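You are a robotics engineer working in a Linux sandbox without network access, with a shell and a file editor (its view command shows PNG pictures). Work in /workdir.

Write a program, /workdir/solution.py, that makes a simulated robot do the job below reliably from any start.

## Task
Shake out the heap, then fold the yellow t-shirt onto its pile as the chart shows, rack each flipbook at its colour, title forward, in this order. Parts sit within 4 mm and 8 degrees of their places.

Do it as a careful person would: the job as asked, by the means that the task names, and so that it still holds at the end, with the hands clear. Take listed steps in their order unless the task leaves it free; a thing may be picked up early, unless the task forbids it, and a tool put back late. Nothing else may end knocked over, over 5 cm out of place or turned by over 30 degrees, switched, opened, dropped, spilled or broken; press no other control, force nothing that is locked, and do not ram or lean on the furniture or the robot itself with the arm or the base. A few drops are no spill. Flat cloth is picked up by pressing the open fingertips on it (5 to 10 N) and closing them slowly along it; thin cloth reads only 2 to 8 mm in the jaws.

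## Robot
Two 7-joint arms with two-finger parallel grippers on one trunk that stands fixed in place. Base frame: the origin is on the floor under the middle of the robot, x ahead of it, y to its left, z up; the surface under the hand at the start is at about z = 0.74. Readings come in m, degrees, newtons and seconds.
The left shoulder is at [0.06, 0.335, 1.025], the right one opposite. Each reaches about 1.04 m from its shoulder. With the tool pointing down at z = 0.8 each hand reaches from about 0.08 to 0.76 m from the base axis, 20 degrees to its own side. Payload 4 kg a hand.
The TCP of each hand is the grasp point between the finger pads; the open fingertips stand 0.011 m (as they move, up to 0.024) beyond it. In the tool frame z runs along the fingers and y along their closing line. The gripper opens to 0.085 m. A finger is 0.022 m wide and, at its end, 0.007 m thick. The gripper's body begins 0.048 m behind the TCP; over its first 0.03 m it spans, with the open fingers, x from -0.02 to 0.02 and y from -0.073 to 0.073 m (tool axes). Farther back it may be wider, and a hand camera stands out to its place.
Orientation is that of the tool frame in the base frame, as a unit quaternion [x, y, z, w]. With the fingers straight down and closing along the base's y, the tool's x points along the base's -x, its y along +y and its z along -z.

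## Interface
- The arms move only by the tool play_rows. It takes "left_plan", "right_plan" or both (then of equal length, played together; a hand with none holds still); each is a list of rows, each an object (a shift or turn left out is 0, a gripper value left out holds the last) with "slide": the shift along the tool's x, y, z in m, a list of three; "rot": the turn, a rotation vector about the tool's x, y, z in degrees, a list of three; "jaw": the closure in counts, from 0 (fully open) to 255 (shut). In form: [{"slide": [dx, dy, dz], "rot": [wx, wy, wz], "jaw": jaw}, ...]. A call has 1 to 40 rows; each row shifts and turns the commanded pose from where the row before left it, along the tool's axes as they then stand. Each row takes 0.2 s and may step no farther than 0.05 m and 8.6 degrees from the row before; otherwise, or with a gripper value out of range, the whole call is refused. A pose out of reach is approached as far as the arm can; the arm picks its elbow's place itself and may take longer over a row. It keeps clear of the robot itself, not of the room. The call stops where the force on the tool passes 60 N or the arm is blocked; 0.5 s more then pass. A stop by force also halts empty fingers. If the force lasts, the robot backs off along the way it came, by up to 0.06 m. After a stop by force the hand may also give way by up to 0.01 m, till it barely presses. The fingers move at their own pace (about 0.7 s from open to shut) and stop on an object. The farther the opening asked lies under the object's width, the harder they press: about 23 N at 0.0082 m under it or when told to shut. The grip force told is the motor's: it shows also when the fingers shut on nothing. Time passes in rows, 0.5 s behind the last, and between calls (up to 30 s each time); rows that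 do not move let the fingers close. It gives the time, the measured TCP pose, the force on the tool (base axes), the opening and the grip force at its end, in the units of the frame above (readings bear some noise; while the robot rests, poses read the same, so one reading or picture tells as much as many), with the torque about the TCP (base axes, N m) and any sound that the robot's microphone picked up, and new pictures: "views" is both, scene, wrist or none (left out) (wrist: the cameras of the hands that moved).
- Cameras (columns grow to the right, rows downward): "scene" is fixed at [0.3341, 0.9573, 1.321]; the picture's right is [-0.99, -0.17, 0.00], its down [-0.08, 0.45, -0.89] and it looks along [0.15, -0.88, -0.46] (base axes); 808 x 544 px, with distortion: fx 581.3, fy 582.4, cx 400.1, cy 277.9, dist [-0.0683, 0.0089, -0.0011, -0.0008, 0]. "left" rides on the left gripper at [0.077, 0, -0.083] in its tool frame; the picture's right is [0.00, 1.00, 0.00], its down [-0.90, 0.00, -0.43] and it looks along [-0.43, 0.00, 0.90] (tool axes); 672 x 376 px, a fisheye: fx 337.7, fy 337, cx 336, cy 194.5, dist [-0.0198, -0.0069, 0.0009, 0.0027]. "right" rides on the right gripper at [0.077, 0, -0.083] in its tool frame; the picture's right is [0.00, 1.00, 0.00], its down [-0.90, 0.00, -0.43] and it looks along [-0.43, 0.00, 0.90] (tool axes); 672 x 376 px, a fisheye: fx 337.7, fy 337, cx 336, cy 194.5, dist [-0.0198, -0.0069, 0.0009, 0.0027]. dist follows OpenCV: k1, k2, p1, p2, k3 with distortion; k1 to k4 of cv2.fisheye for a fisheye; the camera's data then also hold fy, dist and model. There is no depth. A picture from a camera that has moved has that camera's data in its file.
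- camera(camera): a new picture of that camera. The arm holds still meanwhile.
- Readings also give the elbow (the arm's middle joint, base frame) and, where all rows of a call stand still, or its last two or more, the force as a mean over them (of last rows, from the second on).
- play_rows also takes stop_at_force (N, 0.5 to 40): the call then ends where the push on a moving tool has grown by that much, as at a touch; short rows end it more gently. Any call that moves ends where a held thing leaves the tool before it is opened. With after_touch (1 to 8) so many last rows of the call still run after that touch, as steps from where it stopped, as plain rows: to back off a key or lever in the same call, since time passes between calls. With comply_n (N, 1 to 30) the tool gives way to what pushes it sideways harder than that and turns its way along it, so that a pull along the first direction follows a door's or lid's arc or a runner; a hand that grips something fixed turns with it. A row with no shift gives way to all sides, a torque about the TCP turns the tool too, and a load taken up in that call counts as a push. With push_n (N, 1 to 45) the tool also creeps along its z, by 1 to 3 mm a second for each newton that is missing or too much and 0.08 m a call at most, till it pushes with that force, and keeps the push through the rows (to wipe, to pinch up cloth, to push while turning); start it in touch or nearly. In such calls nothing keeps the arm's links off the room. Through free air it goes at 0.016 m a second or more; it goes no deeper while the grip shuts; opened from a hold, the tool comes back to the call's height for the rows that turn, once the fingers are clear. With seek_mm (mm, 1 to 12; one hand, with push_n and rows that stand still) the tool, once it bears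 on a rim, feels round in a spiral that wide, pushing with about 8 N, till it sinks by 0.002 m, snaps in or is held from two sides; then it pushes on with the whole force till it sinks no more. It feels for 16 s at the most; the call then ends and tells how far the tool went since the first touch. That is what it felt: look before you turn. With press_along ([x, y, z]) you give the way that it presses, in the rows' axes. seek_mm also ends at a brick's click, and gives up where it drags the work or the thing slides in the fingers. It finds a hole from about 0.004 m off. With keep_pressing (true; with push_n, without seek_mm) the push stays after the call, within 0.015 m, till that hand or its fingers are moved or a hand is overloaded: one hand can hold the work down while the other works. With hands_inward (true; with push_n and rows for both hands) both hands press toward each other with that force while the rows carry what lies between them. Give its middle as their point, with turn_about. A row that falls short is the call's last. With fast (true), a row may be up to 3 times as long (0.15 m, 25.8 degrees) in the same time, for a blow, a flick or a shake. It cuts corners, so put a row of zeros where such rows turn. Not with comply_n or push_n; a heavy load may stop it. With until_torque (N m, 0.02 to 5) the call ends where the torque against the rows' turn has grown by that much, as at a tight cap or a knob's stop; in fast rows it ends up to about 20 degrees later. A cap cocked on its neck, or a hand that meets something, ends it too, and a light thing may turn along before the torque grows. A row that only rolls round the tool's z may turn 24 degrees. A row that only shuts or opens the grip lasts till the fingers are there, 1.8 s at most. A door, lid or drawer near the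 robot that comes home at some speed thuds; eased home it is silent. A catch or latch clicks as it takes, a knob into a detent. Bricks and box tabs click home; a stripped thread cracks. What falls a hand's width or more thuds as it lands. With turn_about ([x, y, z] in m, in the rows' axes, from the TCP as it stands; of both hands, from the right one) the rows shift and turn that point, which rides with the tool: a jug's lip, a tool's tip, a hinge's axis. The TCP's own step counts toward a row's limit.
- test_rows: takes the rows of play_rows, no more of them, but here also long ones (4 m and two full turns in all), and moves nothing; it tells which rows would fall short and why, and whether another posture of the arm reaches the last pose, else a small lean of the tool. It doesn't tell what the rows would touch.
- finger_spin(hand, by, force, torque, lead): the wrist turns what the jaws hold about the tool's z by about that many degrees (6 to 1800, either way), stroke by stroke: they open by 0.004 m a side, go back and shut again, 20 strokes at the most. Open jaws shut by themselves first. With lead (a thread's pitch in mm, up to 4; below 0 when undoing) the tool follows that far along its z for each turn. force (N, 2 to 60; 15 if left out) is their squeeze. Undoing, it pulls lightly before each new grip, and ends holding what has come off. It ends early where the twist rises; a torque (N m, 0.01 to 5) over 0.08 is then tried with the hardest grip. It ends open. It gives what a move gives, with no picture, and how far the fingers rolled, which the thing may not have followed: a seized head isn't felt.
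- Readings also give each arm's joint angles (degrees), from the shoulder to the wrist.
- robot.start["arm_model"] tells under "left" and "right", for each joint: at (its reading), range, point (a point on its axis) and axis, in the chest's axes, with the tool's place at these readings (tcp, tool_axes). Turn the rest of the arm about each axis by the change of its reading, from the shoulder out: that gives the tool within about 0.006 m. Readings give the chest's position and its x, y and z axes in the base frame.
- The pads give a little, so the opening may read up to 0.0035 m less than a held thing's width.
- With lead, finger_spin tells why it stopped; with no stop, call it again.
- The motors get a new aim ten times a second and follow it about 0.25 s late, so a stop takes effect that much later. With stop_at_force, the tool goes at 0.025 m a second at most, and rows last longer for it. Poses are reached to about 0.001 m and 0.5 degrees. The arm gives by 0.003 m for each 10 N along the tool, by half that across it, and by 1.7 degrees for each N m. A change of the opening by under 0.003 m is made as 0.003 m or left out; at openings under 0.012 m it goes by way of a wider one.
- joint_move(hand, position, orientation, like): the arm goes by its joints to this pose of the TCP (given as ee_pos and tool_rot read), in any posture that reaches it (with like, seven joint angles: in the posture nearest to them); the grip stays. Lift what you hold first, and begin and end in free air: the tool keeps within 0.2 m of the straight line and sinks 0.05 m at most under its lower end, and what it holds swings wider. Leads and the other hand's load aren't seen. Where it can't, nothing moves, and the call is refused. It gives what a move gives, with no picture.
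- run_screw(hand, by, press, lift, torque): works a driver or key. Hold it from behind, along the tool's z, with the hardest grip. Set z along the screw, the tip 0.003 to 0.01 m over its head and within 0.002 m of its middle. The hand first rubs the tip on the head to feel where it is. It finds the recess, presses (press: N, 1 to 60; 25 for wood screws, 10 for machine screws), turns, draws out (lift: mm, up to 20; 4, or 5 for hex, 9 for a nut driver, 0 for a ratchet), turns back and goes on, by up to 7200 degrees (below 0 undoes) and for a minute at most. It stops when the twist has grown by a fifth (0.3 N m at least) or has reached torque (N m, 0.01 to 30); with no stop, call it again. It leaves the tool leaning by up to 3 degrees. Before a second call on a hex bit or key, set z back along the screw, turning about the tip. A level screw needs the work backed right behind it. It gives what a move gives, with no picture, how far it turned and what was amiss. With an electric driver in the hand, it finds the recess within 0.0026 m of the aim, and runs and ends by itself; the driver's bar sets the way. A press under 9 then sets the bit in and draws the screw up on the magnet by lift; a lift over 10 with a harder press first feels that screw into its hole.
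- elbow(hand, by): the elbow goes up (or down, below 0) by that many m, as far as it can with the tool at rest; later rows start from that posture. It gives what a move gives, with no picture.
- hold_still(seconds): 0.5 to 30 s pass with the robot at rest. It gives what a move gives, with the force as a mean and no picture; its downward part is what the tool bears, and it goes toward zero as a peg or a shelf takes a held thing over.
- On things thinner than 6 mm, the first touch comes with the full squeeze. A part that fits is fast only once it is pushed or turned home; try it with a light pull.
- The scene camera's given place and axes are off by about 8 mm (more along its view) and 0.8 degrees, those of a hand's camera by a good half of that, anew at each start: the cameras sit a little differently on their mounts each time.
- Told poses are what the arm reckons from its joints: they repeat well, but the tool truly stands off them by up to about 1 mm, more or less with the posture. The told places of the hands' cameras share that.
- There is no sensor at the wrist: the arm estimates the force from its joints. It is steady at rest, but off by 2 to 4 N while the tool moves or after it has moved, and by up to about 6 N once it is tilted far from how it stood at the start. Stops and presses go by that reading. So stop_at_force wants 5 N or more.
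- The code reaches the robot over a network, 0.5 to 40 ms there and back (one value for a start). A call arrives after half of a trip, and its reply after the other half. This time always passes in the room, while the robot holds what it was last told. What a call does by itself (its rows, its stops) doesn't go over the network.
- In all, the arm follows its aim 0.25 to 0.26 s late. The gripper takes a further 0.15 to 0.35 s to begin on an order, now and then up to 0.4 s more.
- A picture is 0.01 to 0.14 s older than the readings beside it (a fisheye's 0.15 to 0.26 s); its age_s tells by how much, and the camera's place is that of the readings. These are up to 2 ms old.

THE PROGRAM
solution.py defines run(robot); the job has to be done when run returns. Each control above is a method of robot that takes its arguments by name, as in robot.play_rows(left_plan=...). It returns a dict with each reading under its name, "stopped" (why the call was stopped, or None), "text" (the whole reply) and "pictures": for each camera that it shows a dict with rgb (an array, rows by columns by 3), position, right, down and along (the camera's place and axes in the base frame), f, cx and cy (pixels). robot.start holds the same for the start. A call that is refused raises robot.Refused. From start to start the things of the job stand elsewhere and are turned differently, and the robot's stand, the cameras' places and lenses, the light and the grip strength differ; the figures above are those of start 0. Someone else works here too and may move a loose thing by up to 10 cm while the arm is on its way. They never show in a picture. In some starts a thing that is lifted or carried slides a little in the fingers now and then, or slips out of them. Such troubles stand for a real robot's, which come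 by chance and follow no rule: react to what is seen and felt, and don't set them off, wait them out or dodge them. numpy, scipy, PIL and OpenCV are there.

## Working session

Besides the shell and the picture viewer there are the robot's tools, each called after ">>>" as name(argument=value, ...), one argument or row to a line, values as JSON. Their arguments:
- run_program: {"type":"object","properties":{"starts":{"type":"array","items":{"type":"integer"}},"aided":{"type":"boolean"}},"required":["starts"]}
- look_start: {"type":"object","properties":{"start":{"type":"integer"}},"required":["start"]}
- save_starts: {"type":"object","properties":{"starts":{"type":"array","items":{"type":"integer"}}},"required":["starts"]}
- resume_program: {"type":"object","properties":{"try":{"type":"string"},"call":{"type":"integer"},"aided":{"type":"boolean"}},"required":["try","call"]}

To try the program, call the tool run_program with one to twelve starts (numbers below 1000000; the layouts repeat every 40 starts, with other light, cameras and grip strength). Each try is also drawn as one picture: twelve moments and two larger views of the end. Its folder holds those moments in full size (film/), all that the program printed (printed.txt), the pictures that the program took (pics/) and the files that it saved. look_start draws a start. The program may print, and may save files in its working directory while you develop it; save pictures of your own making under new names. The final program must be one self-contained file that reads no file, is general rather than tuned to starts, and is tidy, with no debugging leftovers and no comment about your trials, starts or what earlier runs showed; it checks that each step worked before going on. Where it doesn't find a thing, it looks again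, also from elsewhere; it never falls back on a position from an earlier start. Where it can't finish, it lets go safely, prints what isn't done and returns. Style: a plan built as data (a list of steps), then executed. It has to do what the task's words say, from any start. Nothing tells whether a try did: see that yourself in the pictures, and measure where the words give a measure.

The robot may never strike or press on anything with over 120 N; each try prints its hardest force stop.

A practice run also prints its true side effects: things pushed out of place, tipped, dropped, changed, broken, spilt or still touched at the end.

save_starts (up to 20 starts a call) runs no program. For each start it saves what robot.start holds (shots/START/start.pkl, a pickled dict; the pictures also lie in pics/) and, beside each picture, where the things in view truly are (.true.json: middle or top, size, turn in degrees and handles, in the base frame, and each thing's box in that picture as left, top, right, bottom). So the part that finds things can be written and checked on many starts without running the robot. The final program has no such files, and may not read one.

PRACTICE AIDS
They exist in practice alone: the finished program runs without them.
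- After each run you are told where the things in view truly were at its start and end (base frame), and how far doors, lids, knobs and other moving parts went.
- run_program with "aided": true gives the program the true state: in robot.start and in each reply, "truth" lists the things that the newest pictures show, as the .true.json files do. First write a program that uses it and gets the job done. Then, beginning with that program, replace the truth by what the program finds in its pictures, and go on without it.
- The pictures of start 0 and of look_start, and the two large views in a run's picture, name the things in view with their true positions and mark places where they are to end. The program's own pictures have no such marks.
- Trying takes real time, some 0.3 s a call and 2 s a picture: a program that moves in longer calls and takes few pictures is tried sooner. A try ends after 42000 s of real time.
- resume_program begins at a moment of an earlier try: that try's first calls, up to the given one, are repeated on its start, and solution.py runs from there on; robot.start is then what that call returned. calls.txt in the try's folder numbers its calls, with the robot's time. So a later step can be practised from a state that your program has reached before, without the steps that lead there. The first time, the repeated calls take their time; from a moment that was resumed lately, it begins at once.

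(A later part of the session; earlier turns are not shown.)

```bash
cd /workdir; cat src/parts/62_cloth.py src/parts/64_spread.py; diff tmp/parts_024/64_spread.py src/parts/64_spread.py
```

```text
# ---------------------------------------------------------------- handling cloth

HOVER = 0.15
PINCH_JAW = 175


def has_cloth(job, hand):
    return 0.0004 < job.rig.opening(hand) < 0.025


def check_hold(job):
    for hand in job.holding:
        if not has_cloth(job, hand):
            raise Trouble(f"the {hand} hand lost the shirt")


def press_and_pinch(job, hand, point, axes, jaw):
    """Press the open fingertips on the cloth, shut them, and shut them home just above the table."""
    rig = job.rig
    rig.follow({hand: [(*tips_at(point, axes, clear), jaw) for clear in (0.03, 0.004)]})
    rig.call("play_rows", **{hand + "_plan": [{"jaw": jaw}] * 2 + [{"jaw": SHUT}]}, push_n=7,
             press_along=(axes.T @ -UP).tolist())
    rig.aims.pop(hand, None)
    rig.move({hand: rig.shifted(hand, 0.02 * UP)})
    rig.jaws({hand: SHUT})


def pinch(job, grips, jaw=PINCH_JAW, clear=None):
    """Pinch the cloth up at {hand: (point, axes)}: by feel, or with the fingertips `clear` of the table."""
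    rig = job.rig
    hovers = {hand: within_reach(hand, point + HOVER * UP, axes, give=0.06) for hand, (point, axes) in grips.items()}
    for hand in sorted(HANDS, key=lambda hand: abs(job.work.local(rig.pose(hand)[0])[1])):
        if hand in grips:
            rig.travel(hand, *hovers[hand])
        elif hand not in job.holding:
            park(job, hand)
    if clear is not None:
        rig.follow({hand: [(*tips_at(point, axes, above), jaw) for above in (0.05, clear + 0.01, clear)]
                    for hand, (point, axes) in grips.items()})
        rig.jaws({hand: SHUT for hand in grips})
    for hand, (point, axes) in grips.items():
        for width in (min(jaw, 150), 120):
            if clear is None and width > 120 or not has_cloth(job, hand):
                press_and_pinch(job, hand, point, axes, width)
        if not has_cloth(job, hand):
            raise Missed(f"the {hand} hand got no cloth")
        job.holding.add(hand)


def carry(job, ways, quick=False):
    """Lead the holding hands along their ways and check that the cloth came along."""
    if quick:
        job.rig.dash(ways)
    else:
        job.rig.follow(ways, twist=8.4)
    check_hold(job)


def release(job, away=None, jaw=165):
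    """Open the holding hands and draw them up, each first a little along its own way `away`."""
    rig, hands = job.rig, sorted(job.holding)
    job.holding = set()
    rig.jaws({hand: jaw for hand in hands})
    ways = {}
    for hand in hands:
        aside = away[hand] if away else np.zeros(3)
        rise = max(0.03, TABLE + HOVER + 0.02 - rig.tips(hand)[2])
        top = within_reach(hand, rig.tips(hand) + aside + rise * UP, rig.pose(hand)[1], give=0.1)
        ways[hand] = [rig.shifted(hand, aside + 0.02 * UP), top, (*top, OPEN)]
    rig.follow(ways, step=0.07, twist=16.0, slack=0.03, fast=True)


def abreast(job, stations, toe=0.0):
    """Ways for both hands side by side in the work frame, through (ahead, half their distance, height, lean)."""
    return {hand: [within_reach(hand, job.work.point(ahead, SIDE[hand] * half, TABLE + height),
                                facing(job.work.heading - SIDE[hand] * toe, lean))
                   for ahead, half, height, lean in stations] for hand in HANDS}


def shake(job, stroke, times):
    """Jerk what the hands hold up and down."""
    ways = {}
    for hand in job.holding:
        high = within_reach(hand, job.rig.tips(hand) + stroke * UP, job.rig.pose(hand)[1], give=0.06)
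        ways[hand] = ([high] * 2 + [job.rig.pose(hand)] * 2) * times
    carry(job, ways, quick=True)


def grip_toward(hand, point, inward, lean=12):
    """A grip whose fingers lean into the cloth as far as the arm's own direction allows."""
    heading = bearing(hand, point)
    heading += np.clip(wrap(heading_of(inward) - heading), -20, 20) * (abs(wrap(heading_of(inward) - heading)) < 90)
    return point, facing(heading, lean_for(hand, [point], heading, lean))


def let_go(job):
    """After a trouble: lay down what cloth is held, open the hands and lift them clear."""
    rig = job.rig
    try:
        held = [hand for hand in job.holding if has_cloth(job, hand)]
        if held and max(rig.tips(hand)[2] for hand in held) > TABLE + 0.13:
            middle = np.mean([rig.tips(hand) for hand in job.holding], 0)
            spots = (job.work.point(0.36, 0, max(middle[2], TABLE + 0.3)), job.work.point(0.1, 0, TABLE + 0.07))
            rig.follow({hand: [within_reach(hand, spot + 0.7 * (rig.tips(hand) - middle), facing(0, 20), give=0.1)
                               for spot in spots] for hand in job.holding}, slack=0.05)
            job.last_seen = job.work.point(0.22)
    except Trouble as trouble:
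        print(f"The shirt could not be laid down gently: {trouble}")
    job.holding = set()
    for hand in HANDS:
        try:
            if rig.tips(hand)[2] < TABLE + HOVER + 0.03:
                rig.jaws({hand: max(OPEN, int(228 - 2700 * (rig.opening(hand) + 0.012)))})
                top = within_reach(hand, at_height(rig.tips(hand), TABLE + 0.2), rig.pose(hand)[1], give=0.1)
                rig.move({hand: top}, slack=0.05)
            rig.jaws({hand: OPEN})
        except Trouble as trouble:
            print(f"The {hand} hand could not be drawn back: {trouble}")
# ---------------------------------------------------------------- shaking out and spreading

NEAR, SHAKE = True, True


def heap_tip(shape):
    """A loose end of a bunched shirt: where its long axis comes out toward the left hand."""
    offsets = (shape.inside - shape.centre)[:, :2]
    axis = np.linalg.eigh(np.cov(offsets.T))[1][:, 1]
    axis *= np.sign(axis @ vec(-1.0, 1.0))
    local = Frame(shape.centre, heading_of(axis)).local(shape.outline)
    if shape.area > 0.045 or np.ptp(local[:, 0]) > 0.3:
        return shape.inset(shape.outline[local[:, 0].argmax()], 0.022)
    rim = shape.outline[(np.abs(local[:, 1] + 0.008) < 0.012) & (local[:, 0] > 0)]
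    return at_height(rim.mean(0) - 0.012 * unit(rim.mean(0) - shape.centre), TABLE)


def hang_and_lay(job, half):
    """Shake the shirt between both hands and lay it down toward the robot; returns where they let go."""
    rig = job.rig
    lift = {hand: [within_reach(hand, rig.tips(hand) + 0.11 * UP, rig.pose(hand)[1], give=0.04)] for hand in HANDS}
    hang = abreast(job, [(0.35, half, 0.4, 30)], toe=10)
    lay = abreast(job, [(0.42, half, 0.31, 30), (0.16, half - 0.02, 0.08, 15), (0.085, min(half, 0.18), 0.025, 10)], toe=10)
    if NEAR:
        lay = abreast(job, [(0.03, half, 0.35, 10)] * 4 + [(0.02, half, 0.31, 10), (0.28, half - 0.01, 0.08, 20),
                                                           (0.355, min(half, 0.2), 0.025, 20)], toe=10)
    carry(job, {hand: lift[hand] + hang[hand] for hand in HANDS})
    shake(job, 0.09, 2)
    carry(job, lay)
    ends = {hand: at_height(rig.tips(hand), TABLE) for hand in HANDS}
    release(job, jaw=140)
    job.last_seen = job.work.point(0.23)
    return ends


def shake_out(job, shape, point):
    """Shake the shirt by one point, drag it out long, and take its far tip in the other hand."""
    rig, work = job.rig, job.work

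    def aloft(ahead, left, height, lean):
        spot = work.point(ahead, left, TABLE + height)
        return within_reach("right", spot, facing(bearing("right", spot), lean), give=0.2)

    grip = grip_toward("right", point, shape.centre - point, 15)
    lift = [within_reach("right", point + 0.25 * UP, grip[1], give=0.1), aloft(0.33, -0.05, 0.52, 50)]
    drag = [aloft(0.33, 0.16, 0.48, 45), aloft(0.37, -0.2, 0.09, 15), aloft(0.37, -0.3, 0.045, 15)]
    park(job, "left")
    pinch(job, {"right": grip})
    carry(job, {"right": lift})
    shake(job, 0.11, 2)
    carry(job, {"right": drag})
    job.last_seen = work.point(0.35, -0.08)
    rig.move({"left": sight("left", work.point(0.32, 0.12, TABLE + 0.42), work.point(0.34, 0.05))},
             step=0.07, twist=14.0, fast=True)
    view = hide_furniture(job, rig.look("left"))
    shapes = yellow_shapes([view], Patch(work.moved(0.35, -0.03), 0.25, 0.33, TABLE + 0.004, 0.002))
    if not shapes:
        raise Trouble("the dragged shirt is not to be seen")
    tip = shapes[0].inset(shapes[0].farthest(rig.tips("right")), 0.024)
    pinch(job, {"left": (tip, facing(bearing("left", tip), lean_for("left", [tip], bearing("left", tip), 10)))})
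    return hang_and_lay(job, np.linalg.norm(rig.tips("left") - rig.tips("right")) / 2 + 0.004)


def off_board(job, point):
    """The point, moved to the left as far as the fingers need to clear the pile's board."""
    ahead, left = job.pile.local(point)
    return job.pile.point(ahead, max(left, BESIDE_PILE + 0.004)) if abs(ahead) < 0.17 and left > 0.09 else point


def regrip_cuffs(job, shape, ends):
    """Hang the shirt by both cuffs; if it hung aslant, one hand moves to the free tip on its side."""
    points = {hand: shape.inset(shape.nearest(end), 0.006) for hand, end in ends.items()}
    if fit_hem(shape, job.work.heading + 180 * NEAR + np.arange(-12, 13, 2))[0] > 0.024:
        tip = shape.outline[((-1 if NEAR else 1) * job.work.local(shape.outline)[:, 0]).argmax()]
        hand = "left" if job.work.local(tip)[1] > job.work.local(shape.centre)[1] else "right"
        farthest = shape.farthest(points[OTHER[hand]])
        points[hand] = shape.inset(farthest if np.linalg.norm(farthest - tip) < 0.1 else tip, 0.024)
    points["right"] = off_board(job, points["right"])
    pinch(job, {hand: grip_toward(hand, point, shape.centre - point) for hand, point in points.items()})
    return hang_and_lay(job, min(np.linalg.norm(points["left"] - points["right"]) + 0.004, CUFF_SPAN) / 2)


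def lay_by_hem(job, shape, hem):
    """Lift the shirt by its hem corners, shake it and lay it down away from the robot."""
    end = 1 if abs(wrap(hem.heading - job.work.heading)) < 90 else -1
    local, grips = hem.local(shape.outline), {}
    for hand in HANDS:
        side = end * SIDE[hand]
        ahead, left = local[(local[:, 0] + side * local[:, 1] - 9 * (local[:, 0] < -0.07)).argmax()]
        point = hem.point(ahead - 0.02, left - side * 0.02)
        heading = (heading_of(end * hem.axes[:, 0]) + bearing(hand, point)) / 2
        grips[hand] = point, facing(heading, lean_for(hand, [point], heading, 15))
    half = np.linalg.norm(grips["left"][0] - grips["right"][0]) / 2 + 0.003
    start = np.mean([job.work.local(point)[0] for point, _ in grips.values()])
    lift = abreast(job, [(start - end * 0.05, half, 0.12, 15), (0.17, half, 0.46, 15)])
    lay = abreast(job, [(0.0, half, 0.42, 5), (0.32, half, 0.07, 20), (0.415, half, 0.006, 20)])
    pinch(job, grips, clear=0.0015)
    if end > 0 and not NEAR:
        carry(job, abreast(job, [(start - 0.05, half, 0.12, 15), (0.28, half, 0.36, 20), (0.35, half, 0.46, 30)]))
        carry(job, abreast(job, [(0.36, half, 0.42, 30), (0.13, half, 0.15, 15)]))
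        lift = abreast(job, [(0.14, half - 0.008, 0.3, 15), (0.12, half - 0.008, 0.45, 15)], toe=-15)
    carry(job, lift)
    if SHAKE:
        shake(job, 0.06, 1)
    carry(job, lay)
    release(job)
    job.last_seen = job.work.point(0.2)


def spread_shirt(job):
    """Look, and take the next step toward a shirt that lies flat, face down, with its collar near."""
    ends, hem_lays, regrips = None, 0, 0
    for _ in range(16):
        shape = find_shirt(job)
        miss, hem = fit_hem(shape, job.work.heading + np.r_[-50:51:2, 130:231:2])
        print("hem miss", miss, hem.heading)
        flat = flat_frame(shape, hem) if miss < 0.013 and abs(hem.heading - job.work.heading) < 90 else None
        if flat and shows_print(shape, flat):
            cuff = shape.outline[flat.local(shape.outline)[:, 1].argmax()]
            ends, hem_lays, regrips = shake_out(job, shape, shape.inset(cuff, 0.018)), 0, 0
        elif flat and abs(flat.heading - job.work.heading) < 8 and abs(job.work.local(flat.point(0.13))[1]) < 0.022:
            job.shirt, job.spread, job.edges = flat, shape, {}
            return
        elif miss < 0.013 + 0.004 * regrips and hem_lays < 2:
            lay_by_hem(job, shape, hem)
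            ends, hem_lays, regrips = None, hem_lays + 1, 0
        elif ends and regrips < 3:
            ends, regrips = regrip_cuffs(job, shape, ends), regrips + 1
        else:
            ends, hem_lays, regrips = shake_out(job, shape, heap_tip(shape)), 0, 0
    raise Trouble("the shirt would not lie flat")
2a3,5
> NEAR, SHAKE = True, True
> 
> 
19c22
<     hang = abreast(job, [(0.37, half, 0.4, 30)], toe=10)
---
>     hang = abreast(job, [(0.35, half, 0.4, 30)], toe=10)
20a24,26
>     if NEAR:
>         lay = abreast(job, [(0.03, half, 0.35, 10)] * 4 + [(0.02, half, 0.31, 10), (0.28, half - 0.01, 0.08, 20),
>                                                            (0.355, min(half, 0.2), 0.025, 20)], toe=10)
65,70c71,77
<     """Swap one grip for the free tip on its side, so that the shirt hangs by both cuffs."""
<     tip = shape.outline[job.work.local(shape.outline)[:, 0].argmax()]
<     hand = "left" if job.work.local(tip)[1] > job.work.local(shape.centre)[1] else "right"
<     kept = shape.inside[np.linalg.norm((shape.inside - ends[OTHER[hand]])[:, :2], axis=1).argmin()]
<     tip = shape.farthest(kept) if np.linalg.norm(shape.farthest(kept) - tip) < 0.1 else tip
<     points = {hand: shape.inset(tip, 0.024), OTHER[hand]: shape.inset(kept, 0.006)}
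---
>     """Hang the shirt by both cuffs; if it hung aslant, one hand moves to the free tip on its side."""
>     points = {hand: shape.inset(shape.nearest(end), 0.006) for hand, end in ends.items()}
>     if fit_hem(shape, job.work.heading + 180 * NEAR + np.arange(-12, 13, 2))[0] > 0.024:
>         tip = shape.outline[((-1 if NEAR else 1) * job.work.local(shape.outline)[:, 0]).argmax()]
>         hand = "left" if job.work.local(tip)[1] > job.work.local(shape.centre)[1] else "right"
>         farthest = shape.farthest(points[OTHER[hand]])
>         points[hand] = shape.inset(farthest if np.linalg.norm(farthest - tip) < 0.1 else tip, 0.024)
78c85,86
<     grips = {}
---
>     end = 1 if abs(wrap(hem.heading - job.work.heading)) < 90 else -1
>     local, grips = hem.local(shape.outline), {}
80,83c88,91
<         local = hem.local(shape.outline)
<         ahead, left = local[(local[:, 0] + SIDE[hand] * local[:, 1] - 9 * (local[:, 0] < -0.07)).argmax()]
<         point = hem.point(ahead - 0.02, left - SIDE[hand] * 0.02)
<         heading = (hem.heading + bearing(hand, point)) / 2
---
>         side = end * SIDE[hand]
>         ahead, left = local[(local[:, 0] + side * local[:, 1] - 9 * (local[:, 0] < -0.07)).argmax()]
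>         point = hem.point(ahead - 0.02, left - side * 0.02)
>         heading = (heading_of(end * hem.axes[:, 0]) + bearing(hand, point)) / 2
87c95
<     lift = abreast(job, [(start - 0.05, half, 0.12, 15), (0.17, half, 0.46, 15)])
---
>     lift = abreast(job, [(start - end * 0.05, half, 0.12, 15), (0.17, half, 0.46, 15)])
89a98,101
>     if end > 0 and not NEAR:
>         carry(job, abreast(job, [(start - 0.05, half, 0.12, 15), (0.28, half, 0.36, 20), (0.35, half, 0.46, 30)]))
>         carry(job, abreast(job, [(0.36, half, 0.42, 30), (0.13, half, 0.15, 15)]))
>         lift = abreast(job, [(0.14, half - 0.008, 0.3, 15), (0.12, half - 0.008, 0.45, 15)], toe=-15)
91c103,104
<     shake(job, 0.06, 1)
---
>     if SHAKE:
>         shake(job, 0.06, 1)
99,100c112,113
<     ends, hem_lays = None, 0
<     for _ in range(10):
---
>     ends, hem_lays, regrips = None, 0, 0
>     for _ in range(16):
102,103c115,117
<         hem = find_hem(shape, job.work.heading)
<         flat = flat_frame(shape, hem) if hem else None
---
>         miss, hem = fit_hem(shape, job.work.heading + np.r_[-50:51:2, 130:231:2])
>         print("hem miss", miss, hem.heading)
>         flat = flat_frame(shape, hem) if miss < 0.013 and abs(hem.heading - job.work.heading) < 90 else None
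106c120
<             ends, hem_lays = shake_out(job, shape, shape.inset(cuff, 0.018)), 0
---
>             ends, hem_lays, regrips = shake_out(job, shape, shape.inset(cuff, 0.018)), 0, 0
108,109c122
<             job.shirt, job.edges = flat, {}
<             job.sleeves = {side: shape.side_edge(flat, 0.13, side, 0.008) for side in (1, -1)}
---
>             job.shirt, job.spread, job.edges = flat, shape, {}
111c124
<         elif hem and hem_lays < 3:
---
>         elif miss < 0.013 + 0.004 * regrips and hem_lays < 2:
113,116c126,128
<             ends, hem_lays = None, hem_lays + 1
<         elif ends:
<             regrip_cuffs(job, shape, ends)
<             ends = None
---
>             ends, hem_lays, regrips = None, hem_lays + 1, 0
>         elif ends and regrips < 3:
>             ends, regrips = regrip_cuffs(job, shape, ends), regrips + 1
118c130
<             ends, hem_lays = shake_out(job, shape, heap_tip(shape)), 0
---
>             ends, hem_lays, regrips = shake_out(job, shape, heap_tip(shape)), 0, 0
```

```bash
cd /workdir; cat src/parts/66_fold.py src/parts/70_books.py src/parts/90_plan.py; diff tmp/parts_024/66_fold.py src/parts/66_fold.py
```

```text
# ---------------------------------------------------------------- folding and stacking

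SLEEVE_AT, HEM_OVERLAP = 0.14, 0.008


def look_at_shirt(job, ahead, height=0.5, z=TABLE + 0.01):
    shape = observe(job, job.shirt.point(ahead), height=height, z=z)
    if shape is None:
        raise Trouble("the shirt is not where it was")
    job.last_seen = shape.centre
    return shape


def side_moves(job, side, sleeve, corner):
    """Share a side between the hands: the far hand takes the hem's corner or, if that is too far, the sleeve."""
    near, far = HANDS[::side]

    def move(hand, points, inward, lean):
        heading = job.shirt.heading - SIDE[hand] * inward
        return *points, (heading, lean_for(hand, points, heading, lean))

    across = {hand: abs(bearing(hand, job.shirt.point(SLEEVE_AT)) - job.shirt.heading) for hand in HANDS}
    for inward in (20, 28, 36):
        reaching = move(far, corner, inward, 15)
        if reaching[2][1] <= 20 + inward:
            return {near: move(near, sleeve, max(20, 2 * across[near] - 90), 20), far: reaching}
    return {far: move(far, sleeve, across[far] + 6, 40), near: move(near, corner, 10, 25)}


def fold_over(job, side, moves, clear):
    """Pinch the shirt's side and carry it over in arcs; `moves` gives each hand's start, end and grip."""
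    grips, arcs = {}, {}
    for hand, (start, end, (heading, lean)) in moves.items():
        grips[hand] = start, facing(heading, lean)
        arcs[hand] = []
        for share in np.arange(1, 7) / 6:
            height = 0.37 * np.linalg.norm(end - start) * np.sin(np.pi * share) + 0.02 * share
            spot = (start + end) / 2 + (start - end) / 2 * np.cos(np.pi * share) + height * UP
            turned = heading + 1.5 * share * (job.shirt.heading - heading)
            upright = share * abs(heading - job.shirt.heading) / 170
            arcs[hand].append(within_reach(hand, spot, tilted(facing(turned), heading, lean * (1 - upright))))
    pinch(job, grips, clear=clear)
    carry(job, arcs)
    release(job, {hand: -side * 0.02 * job.shirt.axes[:, 1] for hand in moves}, jaw=185)


def fold_alone(job, side, start, end, lean, clear):
    """Carry one point of a side over, with the hand that reaches it best."""
    leans = {hand: lean_for(hand, [start, end], job.shirt.heading, lean) for hand in HANDS}
    hand = min(HANDS, key=lambda hand: leans[hand] - 15 * (SIDE[hand] == side))
    fold_over(job, side, {hand: (start, end, (job.shirt.heading, leans[hand]))}, clear)


def room_beside(job, side):
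    """How far from the shirt's middle a hand can pinch a sleeve, clear of the books or the pile's board."""
    spot = job.shirt.point(SLEEVE_AT)
    if side > 0:
        return -job.rack.local(spot)[1] - 0.07 - 0.082
    return job.pile.local(spot)[1] - BESIDE_PILE


def fold_side(job, side):
    """Fold one side in by its sleeve and its hem corner, both at once."""
    shirt = job.shirt
    wanted = np.clip(2 * FOLDED_HALF - job.edges.get(-side, FOLDED_HALF), 0.082, 0.1)
    shape = look_at_shirt(job, 0.21)
    for at in SLEEVE_AT + np.arange(0.0, 0.031, 0.005):
        start = job.spread.side_edge(shirt, at, side, 0.004) - 0.008
        if start < room_beside(job, side):
            break
    start = min(start, room_beside(job, side))
    sleeve = [shirt.point(at, side * across) for across in (start, 2 * (wanted + 0.011) - start)]
    hem_at = shape.end_edge(shirt, side * 0.125, 1) - 0.02
    tucked = shirt.point(hem_at - 0.014, -side * HEM_OVERLAP)
    corner = [shirt.point(hem_at, side * (shape.side_edge(shirt, hem_at, side) - 0.01)), tucked]
    print("side grips", [move[2] for move in side_moves(job, side, sleeve, corner).values()])
    fold_over(job, side, side_moves(job, side, sleeve, corner), 0.0015)
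    for tucks in range(3):
        shape = look_at_shirt(job, 0.21)
        edges = [shape.side_edge(shirt, at, side) for at in (0.07, 0.13, 0.22, 0.31, hem_at)]
        print("edges", side, round(start, 3), round(wanted, 3), np.round(edges, 3))
        if max(edges[:2]) > wanted + 0.022:
            raise Trouble("the sleeve did not fold in")
        if edges[-1] < wanted and max(edges) < wanted + 0.022:
            job.edges[side] = np.median(edges[:3])
            return
        if tucks < 2:
            across = min(2 * edges[-1] - BODY_HALF + 0.008, edges[-1] - 0.008)
            fold_alone(job, side, shirt.point(hem_at, side * across), tucked, 20, 0.0025)
    raise Trouble("the hem's corner would not fold in")


def fold_hem(job):
    """Take the hem where the side flaps lie on it and lay it down below the collar, turning it over."""
    shape, shirt = look_at_shirt(job, 0.21), job.shirt
    collar, hem = shape.end_edge(shirt, 0.0, -1, 0.07), shape.end_edge(shirt, 0.0, 1, 0.04)
    start = hem - 0.019
    end = collar + 2 * (FOLDED_LONG + 0.008) - (hem - collar) + 0.019
    left, right = (shape.side_edge(shirt, start - 0.005, side) for side in (1, -1))
    first, last = (left - right) / 2, (job.edges[1] - job.edges[-1]) / 2
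    offset, lean = max((left + right) / 2 - 0.016, 0.04), 40
    grips, arcs = {}, {}
    for hand, side in SIDE.items():
        point, heading = shirt.point(start, first + side * offset), shirt.heading - side * 45
        grips[hand] = point, facing(heading, lean_for(hand, [point], heading, lean))
        arcs[hand] = []
        for share in vec(25, 50, 75, 100, 125, 150, 165, 180) / 180:
            ahead = (start + end) / 2 + (start - end) / 2 * np.cos(np.pi * share)
            height = 0.4 * (start - end) * np.sin(np.pi * share) + 0.03 * share
            axes = tilted(facing(heading - side * 75 * share), heading - side * 40 * min(1, 1.5 * share), lean)
            spot = shirt.point(ahead, first + (last - first) * share + side * offset, TABLE + height)
            arcs[hand].append(within_reach(hand, spot, axes))
    pinch(job, grips, jaw=125, clear=0.003)
    carry(job, arcs)
    release(job, {hand: shirt.axes @ vec(-0.02, 0, 0) for hand in HANDS}, jaw=175)


def stack_shirt(job):
    """Lift the folded shirt by the corners of its fold and lay it, turned over, on the pile."""
    shape = look_at_shirt(job, 0.12, 0.4, TABLE + 0.02)
    packet, length, width = box_of(shape, job.shirt.heading)
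    print("packet", packet.origin, packet.heading, length, width, shape.area / length / width)
    if abs(length - FOLDED_LONG) > 0.03 or abs(width - 2 * FOLDED_HALF) > 0.03:
        raise Trouble("the folded shirt is not of the chart's size")
    points = {}
    for hand, side in SIDE.items():
        across = side * (shape.side_edge(packet, length / 2 - 0.035, side) - 0.026)
        points[hand] = packet.point(shape.end_edge(packet, across, 1) - 0.011, across)
    half = np.linalg.norm(points["left"] - points["right"]) / 2 + 0.001
    fold = Frame((points["left"] + points["right"]) / 2, packet.heading)
    splay = {"left": 28, "right": 24}

    def both(frame, ahead, z):
        return {hand: within_reach(hand, frame.point(ahead, side * half, z),
                                   facing(frame.heading - side * 90, splay[hand])) for hand, side in SIDE.items()}

    pile, reach = job.pile, length / 2
    cruise = PILE_TOP + length + 0.02
    lift = [both(fold, -0.03, TABLE + 0.08), both(fold, -0.1, TABLE + 0.17), both(fold, -0.13, cruise)]
    lay = [both(pile, reach + 0.025, cruise), both(pile, reach + 0.025, cruise),
           both(pile, reach + 0.025, PILE_TOP + length - 0.012), both(pile, reach - 0.025, PILE_TOP + length - 0.067),
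           both(pile, 0.065 - reach, PILE_TOP + 0.045), both(pile, 0.017 - reach, PILE_TOP + 0.014)]
    grips = {}
    for hand, side in SIDE.items():
        heading = packet.heading - side * 90
        grips[hand] = points[hand], facing(heading, lean_for(hand, [points[hand]], heading, splay[hand]))
    pinch(job, grips, jaw=140, clear=0.004)
    carry(job, {hand: [station[hand] for station in lift + lay[:2]] for hand in HANDS})
    job.rig.follow({hand: [station[hand] for station in lay[2:]] for hand in HANDS}, step=0.035)
    check_hold(job)
    release(job, {hand: pile.axes @ vec(-0.012, SIDE[hand] * 0.005, 0) for hand in HANDS}, jaw=160)
    park(job, "left")
    shape = look_at_pile(job, pile, PILE_TOP + 0.01)
    local = pile.local(shape.outline)
    print("stacked", local.min(0), local.max(0))


def pat_shirt(job):
    """Pat the stacked shirt flat with the open fingertips."""
    spots = [job.pile.point(ahead, 0.0, PILE_TOP + 0.016) for ahead in (-0.085, -0.055, -0.025, 0.01)]
    axes = facing(job.pile.heading, lean_for("right", spots, job.pile.heading))
    job.rig.travel("right", *within_reach("right", spots[0] + 0.13 * UP, axes))
    way = [(*tips_at(spot, axes, above), 60) for spot in spots for above in (0.04, 0.0, 0.0, 0.04)]
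    job.rig.follow({"right": way + [(*within_reach("right", spots[-1] + 0.13 * UP, axes), OPEN)]})
# ---------------------------------------------------------------- racking the books

BOOK_JAW, BOOK_GRIP_DEPTH = 48, 0.012


def pocket_of(job, slot):
    """The frame of a pocket and the height of its floor."""
    ahead, left, dot_z = DOTS[slot]
    return job.rack.moved(ahead + DOT_TO_POCKET, left), dot_z - 0.001


def filled_pockets(job):
    """Look down on the rack, bring its place up to date and tell which pockets hold their books."""
    view = look_down(job, "left", job.rack.moved(0.02), 0.37)
    measured = measure_rack(view, job.rack)
    if measured:
        job.rack = measured[0]
    pockets = [pocket_of(job, slot) for slot in range(len(DOTS))]
    return [find_book(view, pocket, (0.012, 0.007), colour, floor + BOOK_TALL) is not None
            for (pocket, floor), colour in zip(pockets, job.colours)]


def find_standing_book(job, slot):
    for ahead, left in ((-0.15, 0.0), (-0.1, 0.0), (-0.15, -0.12), (-0.15, 0.12)):
        view = look_down(job, "left", job.rack.moved(ahead, left), 0.37)
        book = find_book(view, job.rack.moved(-0.16, left), (0.09, 0.09), job.colours[slot], BOARD_TOP + BOOK_TALL)
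        if book:
            return book
    raise Trouble("the book is not to be seen")


def seat_book(job, seat, axes, pocket):
    """Lower the held book into a pocket, trying to either side where it meets the rim."""
    rig = job.rig
    for ahead, left in ((0, 0), (0.004, 0), (-0.004, 0), (0, 0.002), (0, -0.002), (0.009, 0), (-0.009, 0)):
        spot = seat + pocket.axes @ vec(ahead, left, 0)
        rig.move({"left": (spot + (POCKET_DEPTH + 0.012) * UP, axes)}, step=0.03)
        for force in (10, 14):
            rig.move({"left": (spot - 0.002 * UP, axes)}, stop_at_force=force)
            short = rig.pose("left")[0][2] - seat[2]
            print("short", short)
            if short < POCKET_DEPTH / 2:
                return True
        rig.move({"left": rig.shifted("left", 0.008 * UP)})
    return False


def carry_book(job, slot, book):
    rig = job.rig
    pocket, floor = pocket_of(job, slot)
    held = BOOK_TALL - BOOK_GRIP_DEPTH
    grip, seat = book.point(0, 0, BOARD_TOP + held), pocket.point(0, 0, floor + held)
    cruise = max(BOARD_TOP, floor - 0.02) + BOOK_TALL + 0.015 + held
    lean = lean_for("left", [at_height(seat, cruise - FINGER_TIP)], pocket.heading)
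    take, put = facing(book.heading, lean), facing(pocket.heading, lean)
    rig.travel("left", grip + 0.1 * UP, take)
    rig.follow({"left": [(grip + 0.04 * UP, take, BOOK_JAW)] * 2})
    if rig.move({"left": (grip, take)}, stop_at_force=10):
        raise Trouble("the fingers met something beside the book")
    rig.jaws({"left": SHUT})
    if abs(rig.opening("left") - BOOK_WIDE) > 0.006:
        raise Trouble("the book is not in the fingers")
    way = [(grip + 0.025 * UP, take), (at_height(grip, cruise), take), (at_height(seat, cruise), put)]
    rig.follow({"left": way + [(seat + 0.04 * UP, put)]}, step=0.03)
    seated = seat_book(job, seat, put, pocket)
    if not seated:
        rig.follow({"left": way[::-1]}, step=0.03)
        rig.move({"left": (grip, take)}, stop_at_force=12)
    rig.jaws({"left": BOOK_JAW + 12})
    rig.follow({"left": [rig.shifted("left", 0.07 * UP), (*rig.shifted("left", 0.08 * UP), OPEN)]})
    if not seated:
        raise Trouble("the book would not go into its pocket")


def rack_book(job, slot):
    if not filled_pockets(job)[slot]:
        carry_book(job, slot, find_standing_book(job, slot))


def check_rack(job):
    filled = filled_pockets(job)
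    if not all(filled):
        raise Trouble(f"{filled.count(False)} of the pockets lack their books")
# ---------------------------------------------------------------- the plan

def clear_hands(job):
    for hand in HANDS:
        park(job, hand)


# A step is tried up to `tries` times, each time from the step named `again_from`.
Step = namedtuple("Step", "name action needs tries again_from", defaults=(None,))

FIND_RACK, FIND_PILE = "find the rack", "find the pile"
SPREAD = "shake the shirt out and spread it face down"
LEFT_IN, RIGHT_IN, HEM_UP = "fold the left side in", "fold the right side in", "fold the hem up"
STACK = "turn the shirt over onto its pile"
BOOKS = [f"rack the book of pocket {slot + 1}" for slot in range(len(DOTS))]

PLAN = [
    Step(FIND_RACK, survey_rack, None, 2),
    Step(FIND_PILE, survey_pile, FIND_RACK, 2),
    Step(SPREAD, spread_shirt, FIND_PILE, 4),
    Step(LEFT_IN, partial(fold_side, side=1), SPREAD, 3, SPREAD),
    Step(RIGHT_IN, partial(fold_side, side=-1), LEFT_IN, 3, SPREAD),
    Step(HEM_UP, fold_hem, RIGHT_IN, 3, SPREAD),
    Step(STACK, stack_shirt, HEM_UP, 3, SPREAD),
    Step("pat the shirt flat", pat_shirt, STACK, 1),
    *(Step(name, partial(rack_book, slot=slot), FIND_RACK, 4) for slot, name in enumerate(BOOKS)),
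    Step("check the rack", check_rack, FIND_RACK, 2, BOOKS[0]),
    Step("take the hands clear", clear_hands, FIND_PILE, 2),
]


def execute(job, plan):
    """Run the steps in order; returns the names of those that are not done."""
    names = [step.name for step in plan]
    done, failures, index = {None}, Counter(), 0
    while index < len(plan):
        step = plan[index]
        index += 1
        done.discard(step.name)
        if step.needs not in done or failures[step.name] >= step.tries:
            continue
        try:
            step.action(job)
            done.add(step.name)
        except Trouble as trouble:
            print(f"Trouble at '{step.name}': {trouble}")
            let_go(job)
            failures[step.name] += 1
            if failures[step.name] < step.tries:
                index = names.index(step.name if isinstance(trouble, Missed) else step.again_from or step.name)
    return [name for name in names if name not in done]


def run(robot):
    undone = execute(Job(robot), PLAN)
    print("Not done: " + "; ".join(undone) if undone else "All steps are done.")
3,5c3
< SLEEVE_AT, HEM_OVERLAP = 0.13, 0.022
< TWO_HANDED_HEM = False
< STROKE = False
---
> SLEEVE_AT, HEM_OVERLAP = 0.14, 0.008
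69,70c67,72
<     start = min(job.sleeves[side] - 0.008, room_beside(job, side), 0.2)
<     sleeve = [shirt.point(SLEEVE_AT, side * across) for across in (start, 2 * (wanted + 0.008) - start)]
---
>     for at in SLEEVE_AT + np.arange(0.0, 0.031, 0.005):
>         start = job.spread.side_edge(shirt, at, side, 0.004) - 0.008
>         if start < room_beside(job, side):
>             break
>     start = min(start, room_beside(job, side))
>     sleeve = [shirt.point(at, side * across) for across in (start, 2 * (wanted + 0.011) - start)]
96,100c98,101
<     end = collar + 2 * (FOLDED_LONG + 0.004) - (hem - collar) + 0.019
<     first = (shape.side_edge(shirt, start - 0.011, 1) - shape.side_edge(shirt, start - 0.011, -1)) / 2
<     last = (job.edges[1] - job.edges[-1]) / 2
<     hands = HANDS if TWO_HANDED_HEM else [min(HANDS, key=lambda hand: abs(bearing(hand, shirt.point(start)) + SIDE[hand] * 35))]
<     offset, lean = (0.045, 40) if TWO_HANDED_HEM else (0.0, 20)
---
>     end = collar + 2 * (FOLDED_LONG + 0.008) - (hem - collar) + 0.019
>     left, right = (shape.side_edge(shirt, start - 0.005, side) for side in (1, -1))
>     first, last = (left - right) / 2, (job.edges[1] - job.edges[-1]) / 2
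>     offset, lean = max((left + right) / 2 - 0.016, 0.04), 40
102,103c103
<     for hand in hands:
<         side = SIDE[hand]
---
>     for hand, side in SIDE.items():
115c115
<     release(job, {hand: shirt.axes @ vec(-0.02, 0, 0) for hand in hands}, jaw=175)
---
>     release(job, {hand: shirt.axes @ vec(-0.02, 0, 0) for hand in HANDS}, jaw=175)
151c151
<     release(job, {hand: pile.axes @ (vec(-0.04, 0, -0.008) if STROKE else vec(-0.012, SIDE[hand] * 0.005, 0)) for hand in HANDS}, jaw=160)
---
>     release(job, {hand: pile.axes @ vec(-0.012, SIDE[hand] * 0.005, 0) for hand in HANDS}, jaw=160)
155a156,164
> 
> 
> def pat_shirt(job):
>     """Pat the stacked shirt flat with the open fingertips."""
>     spots = [job.pile.point(ahead, 0.0, PILE_TOP + 0.016) for ahead in (-0.085, -0.055, -0.025, 0.01)]
>     axes = facing(job.pile.heading, lean_for("right", spots, job.pile.heading))
>     job.rig.travel("right", *within_reach("right", spots[0] + 0.13 * UP, axes))
>     way = [(*tips_at(spot, axes, above), 60) for spot in spots for above in (0.04, 0.0, 0.0, 0.04)]
>     job.rig.follow({"right": way + [(*within_reach("right", spots[-1] + 0.13 * UP, axes), OPEN)]})
```

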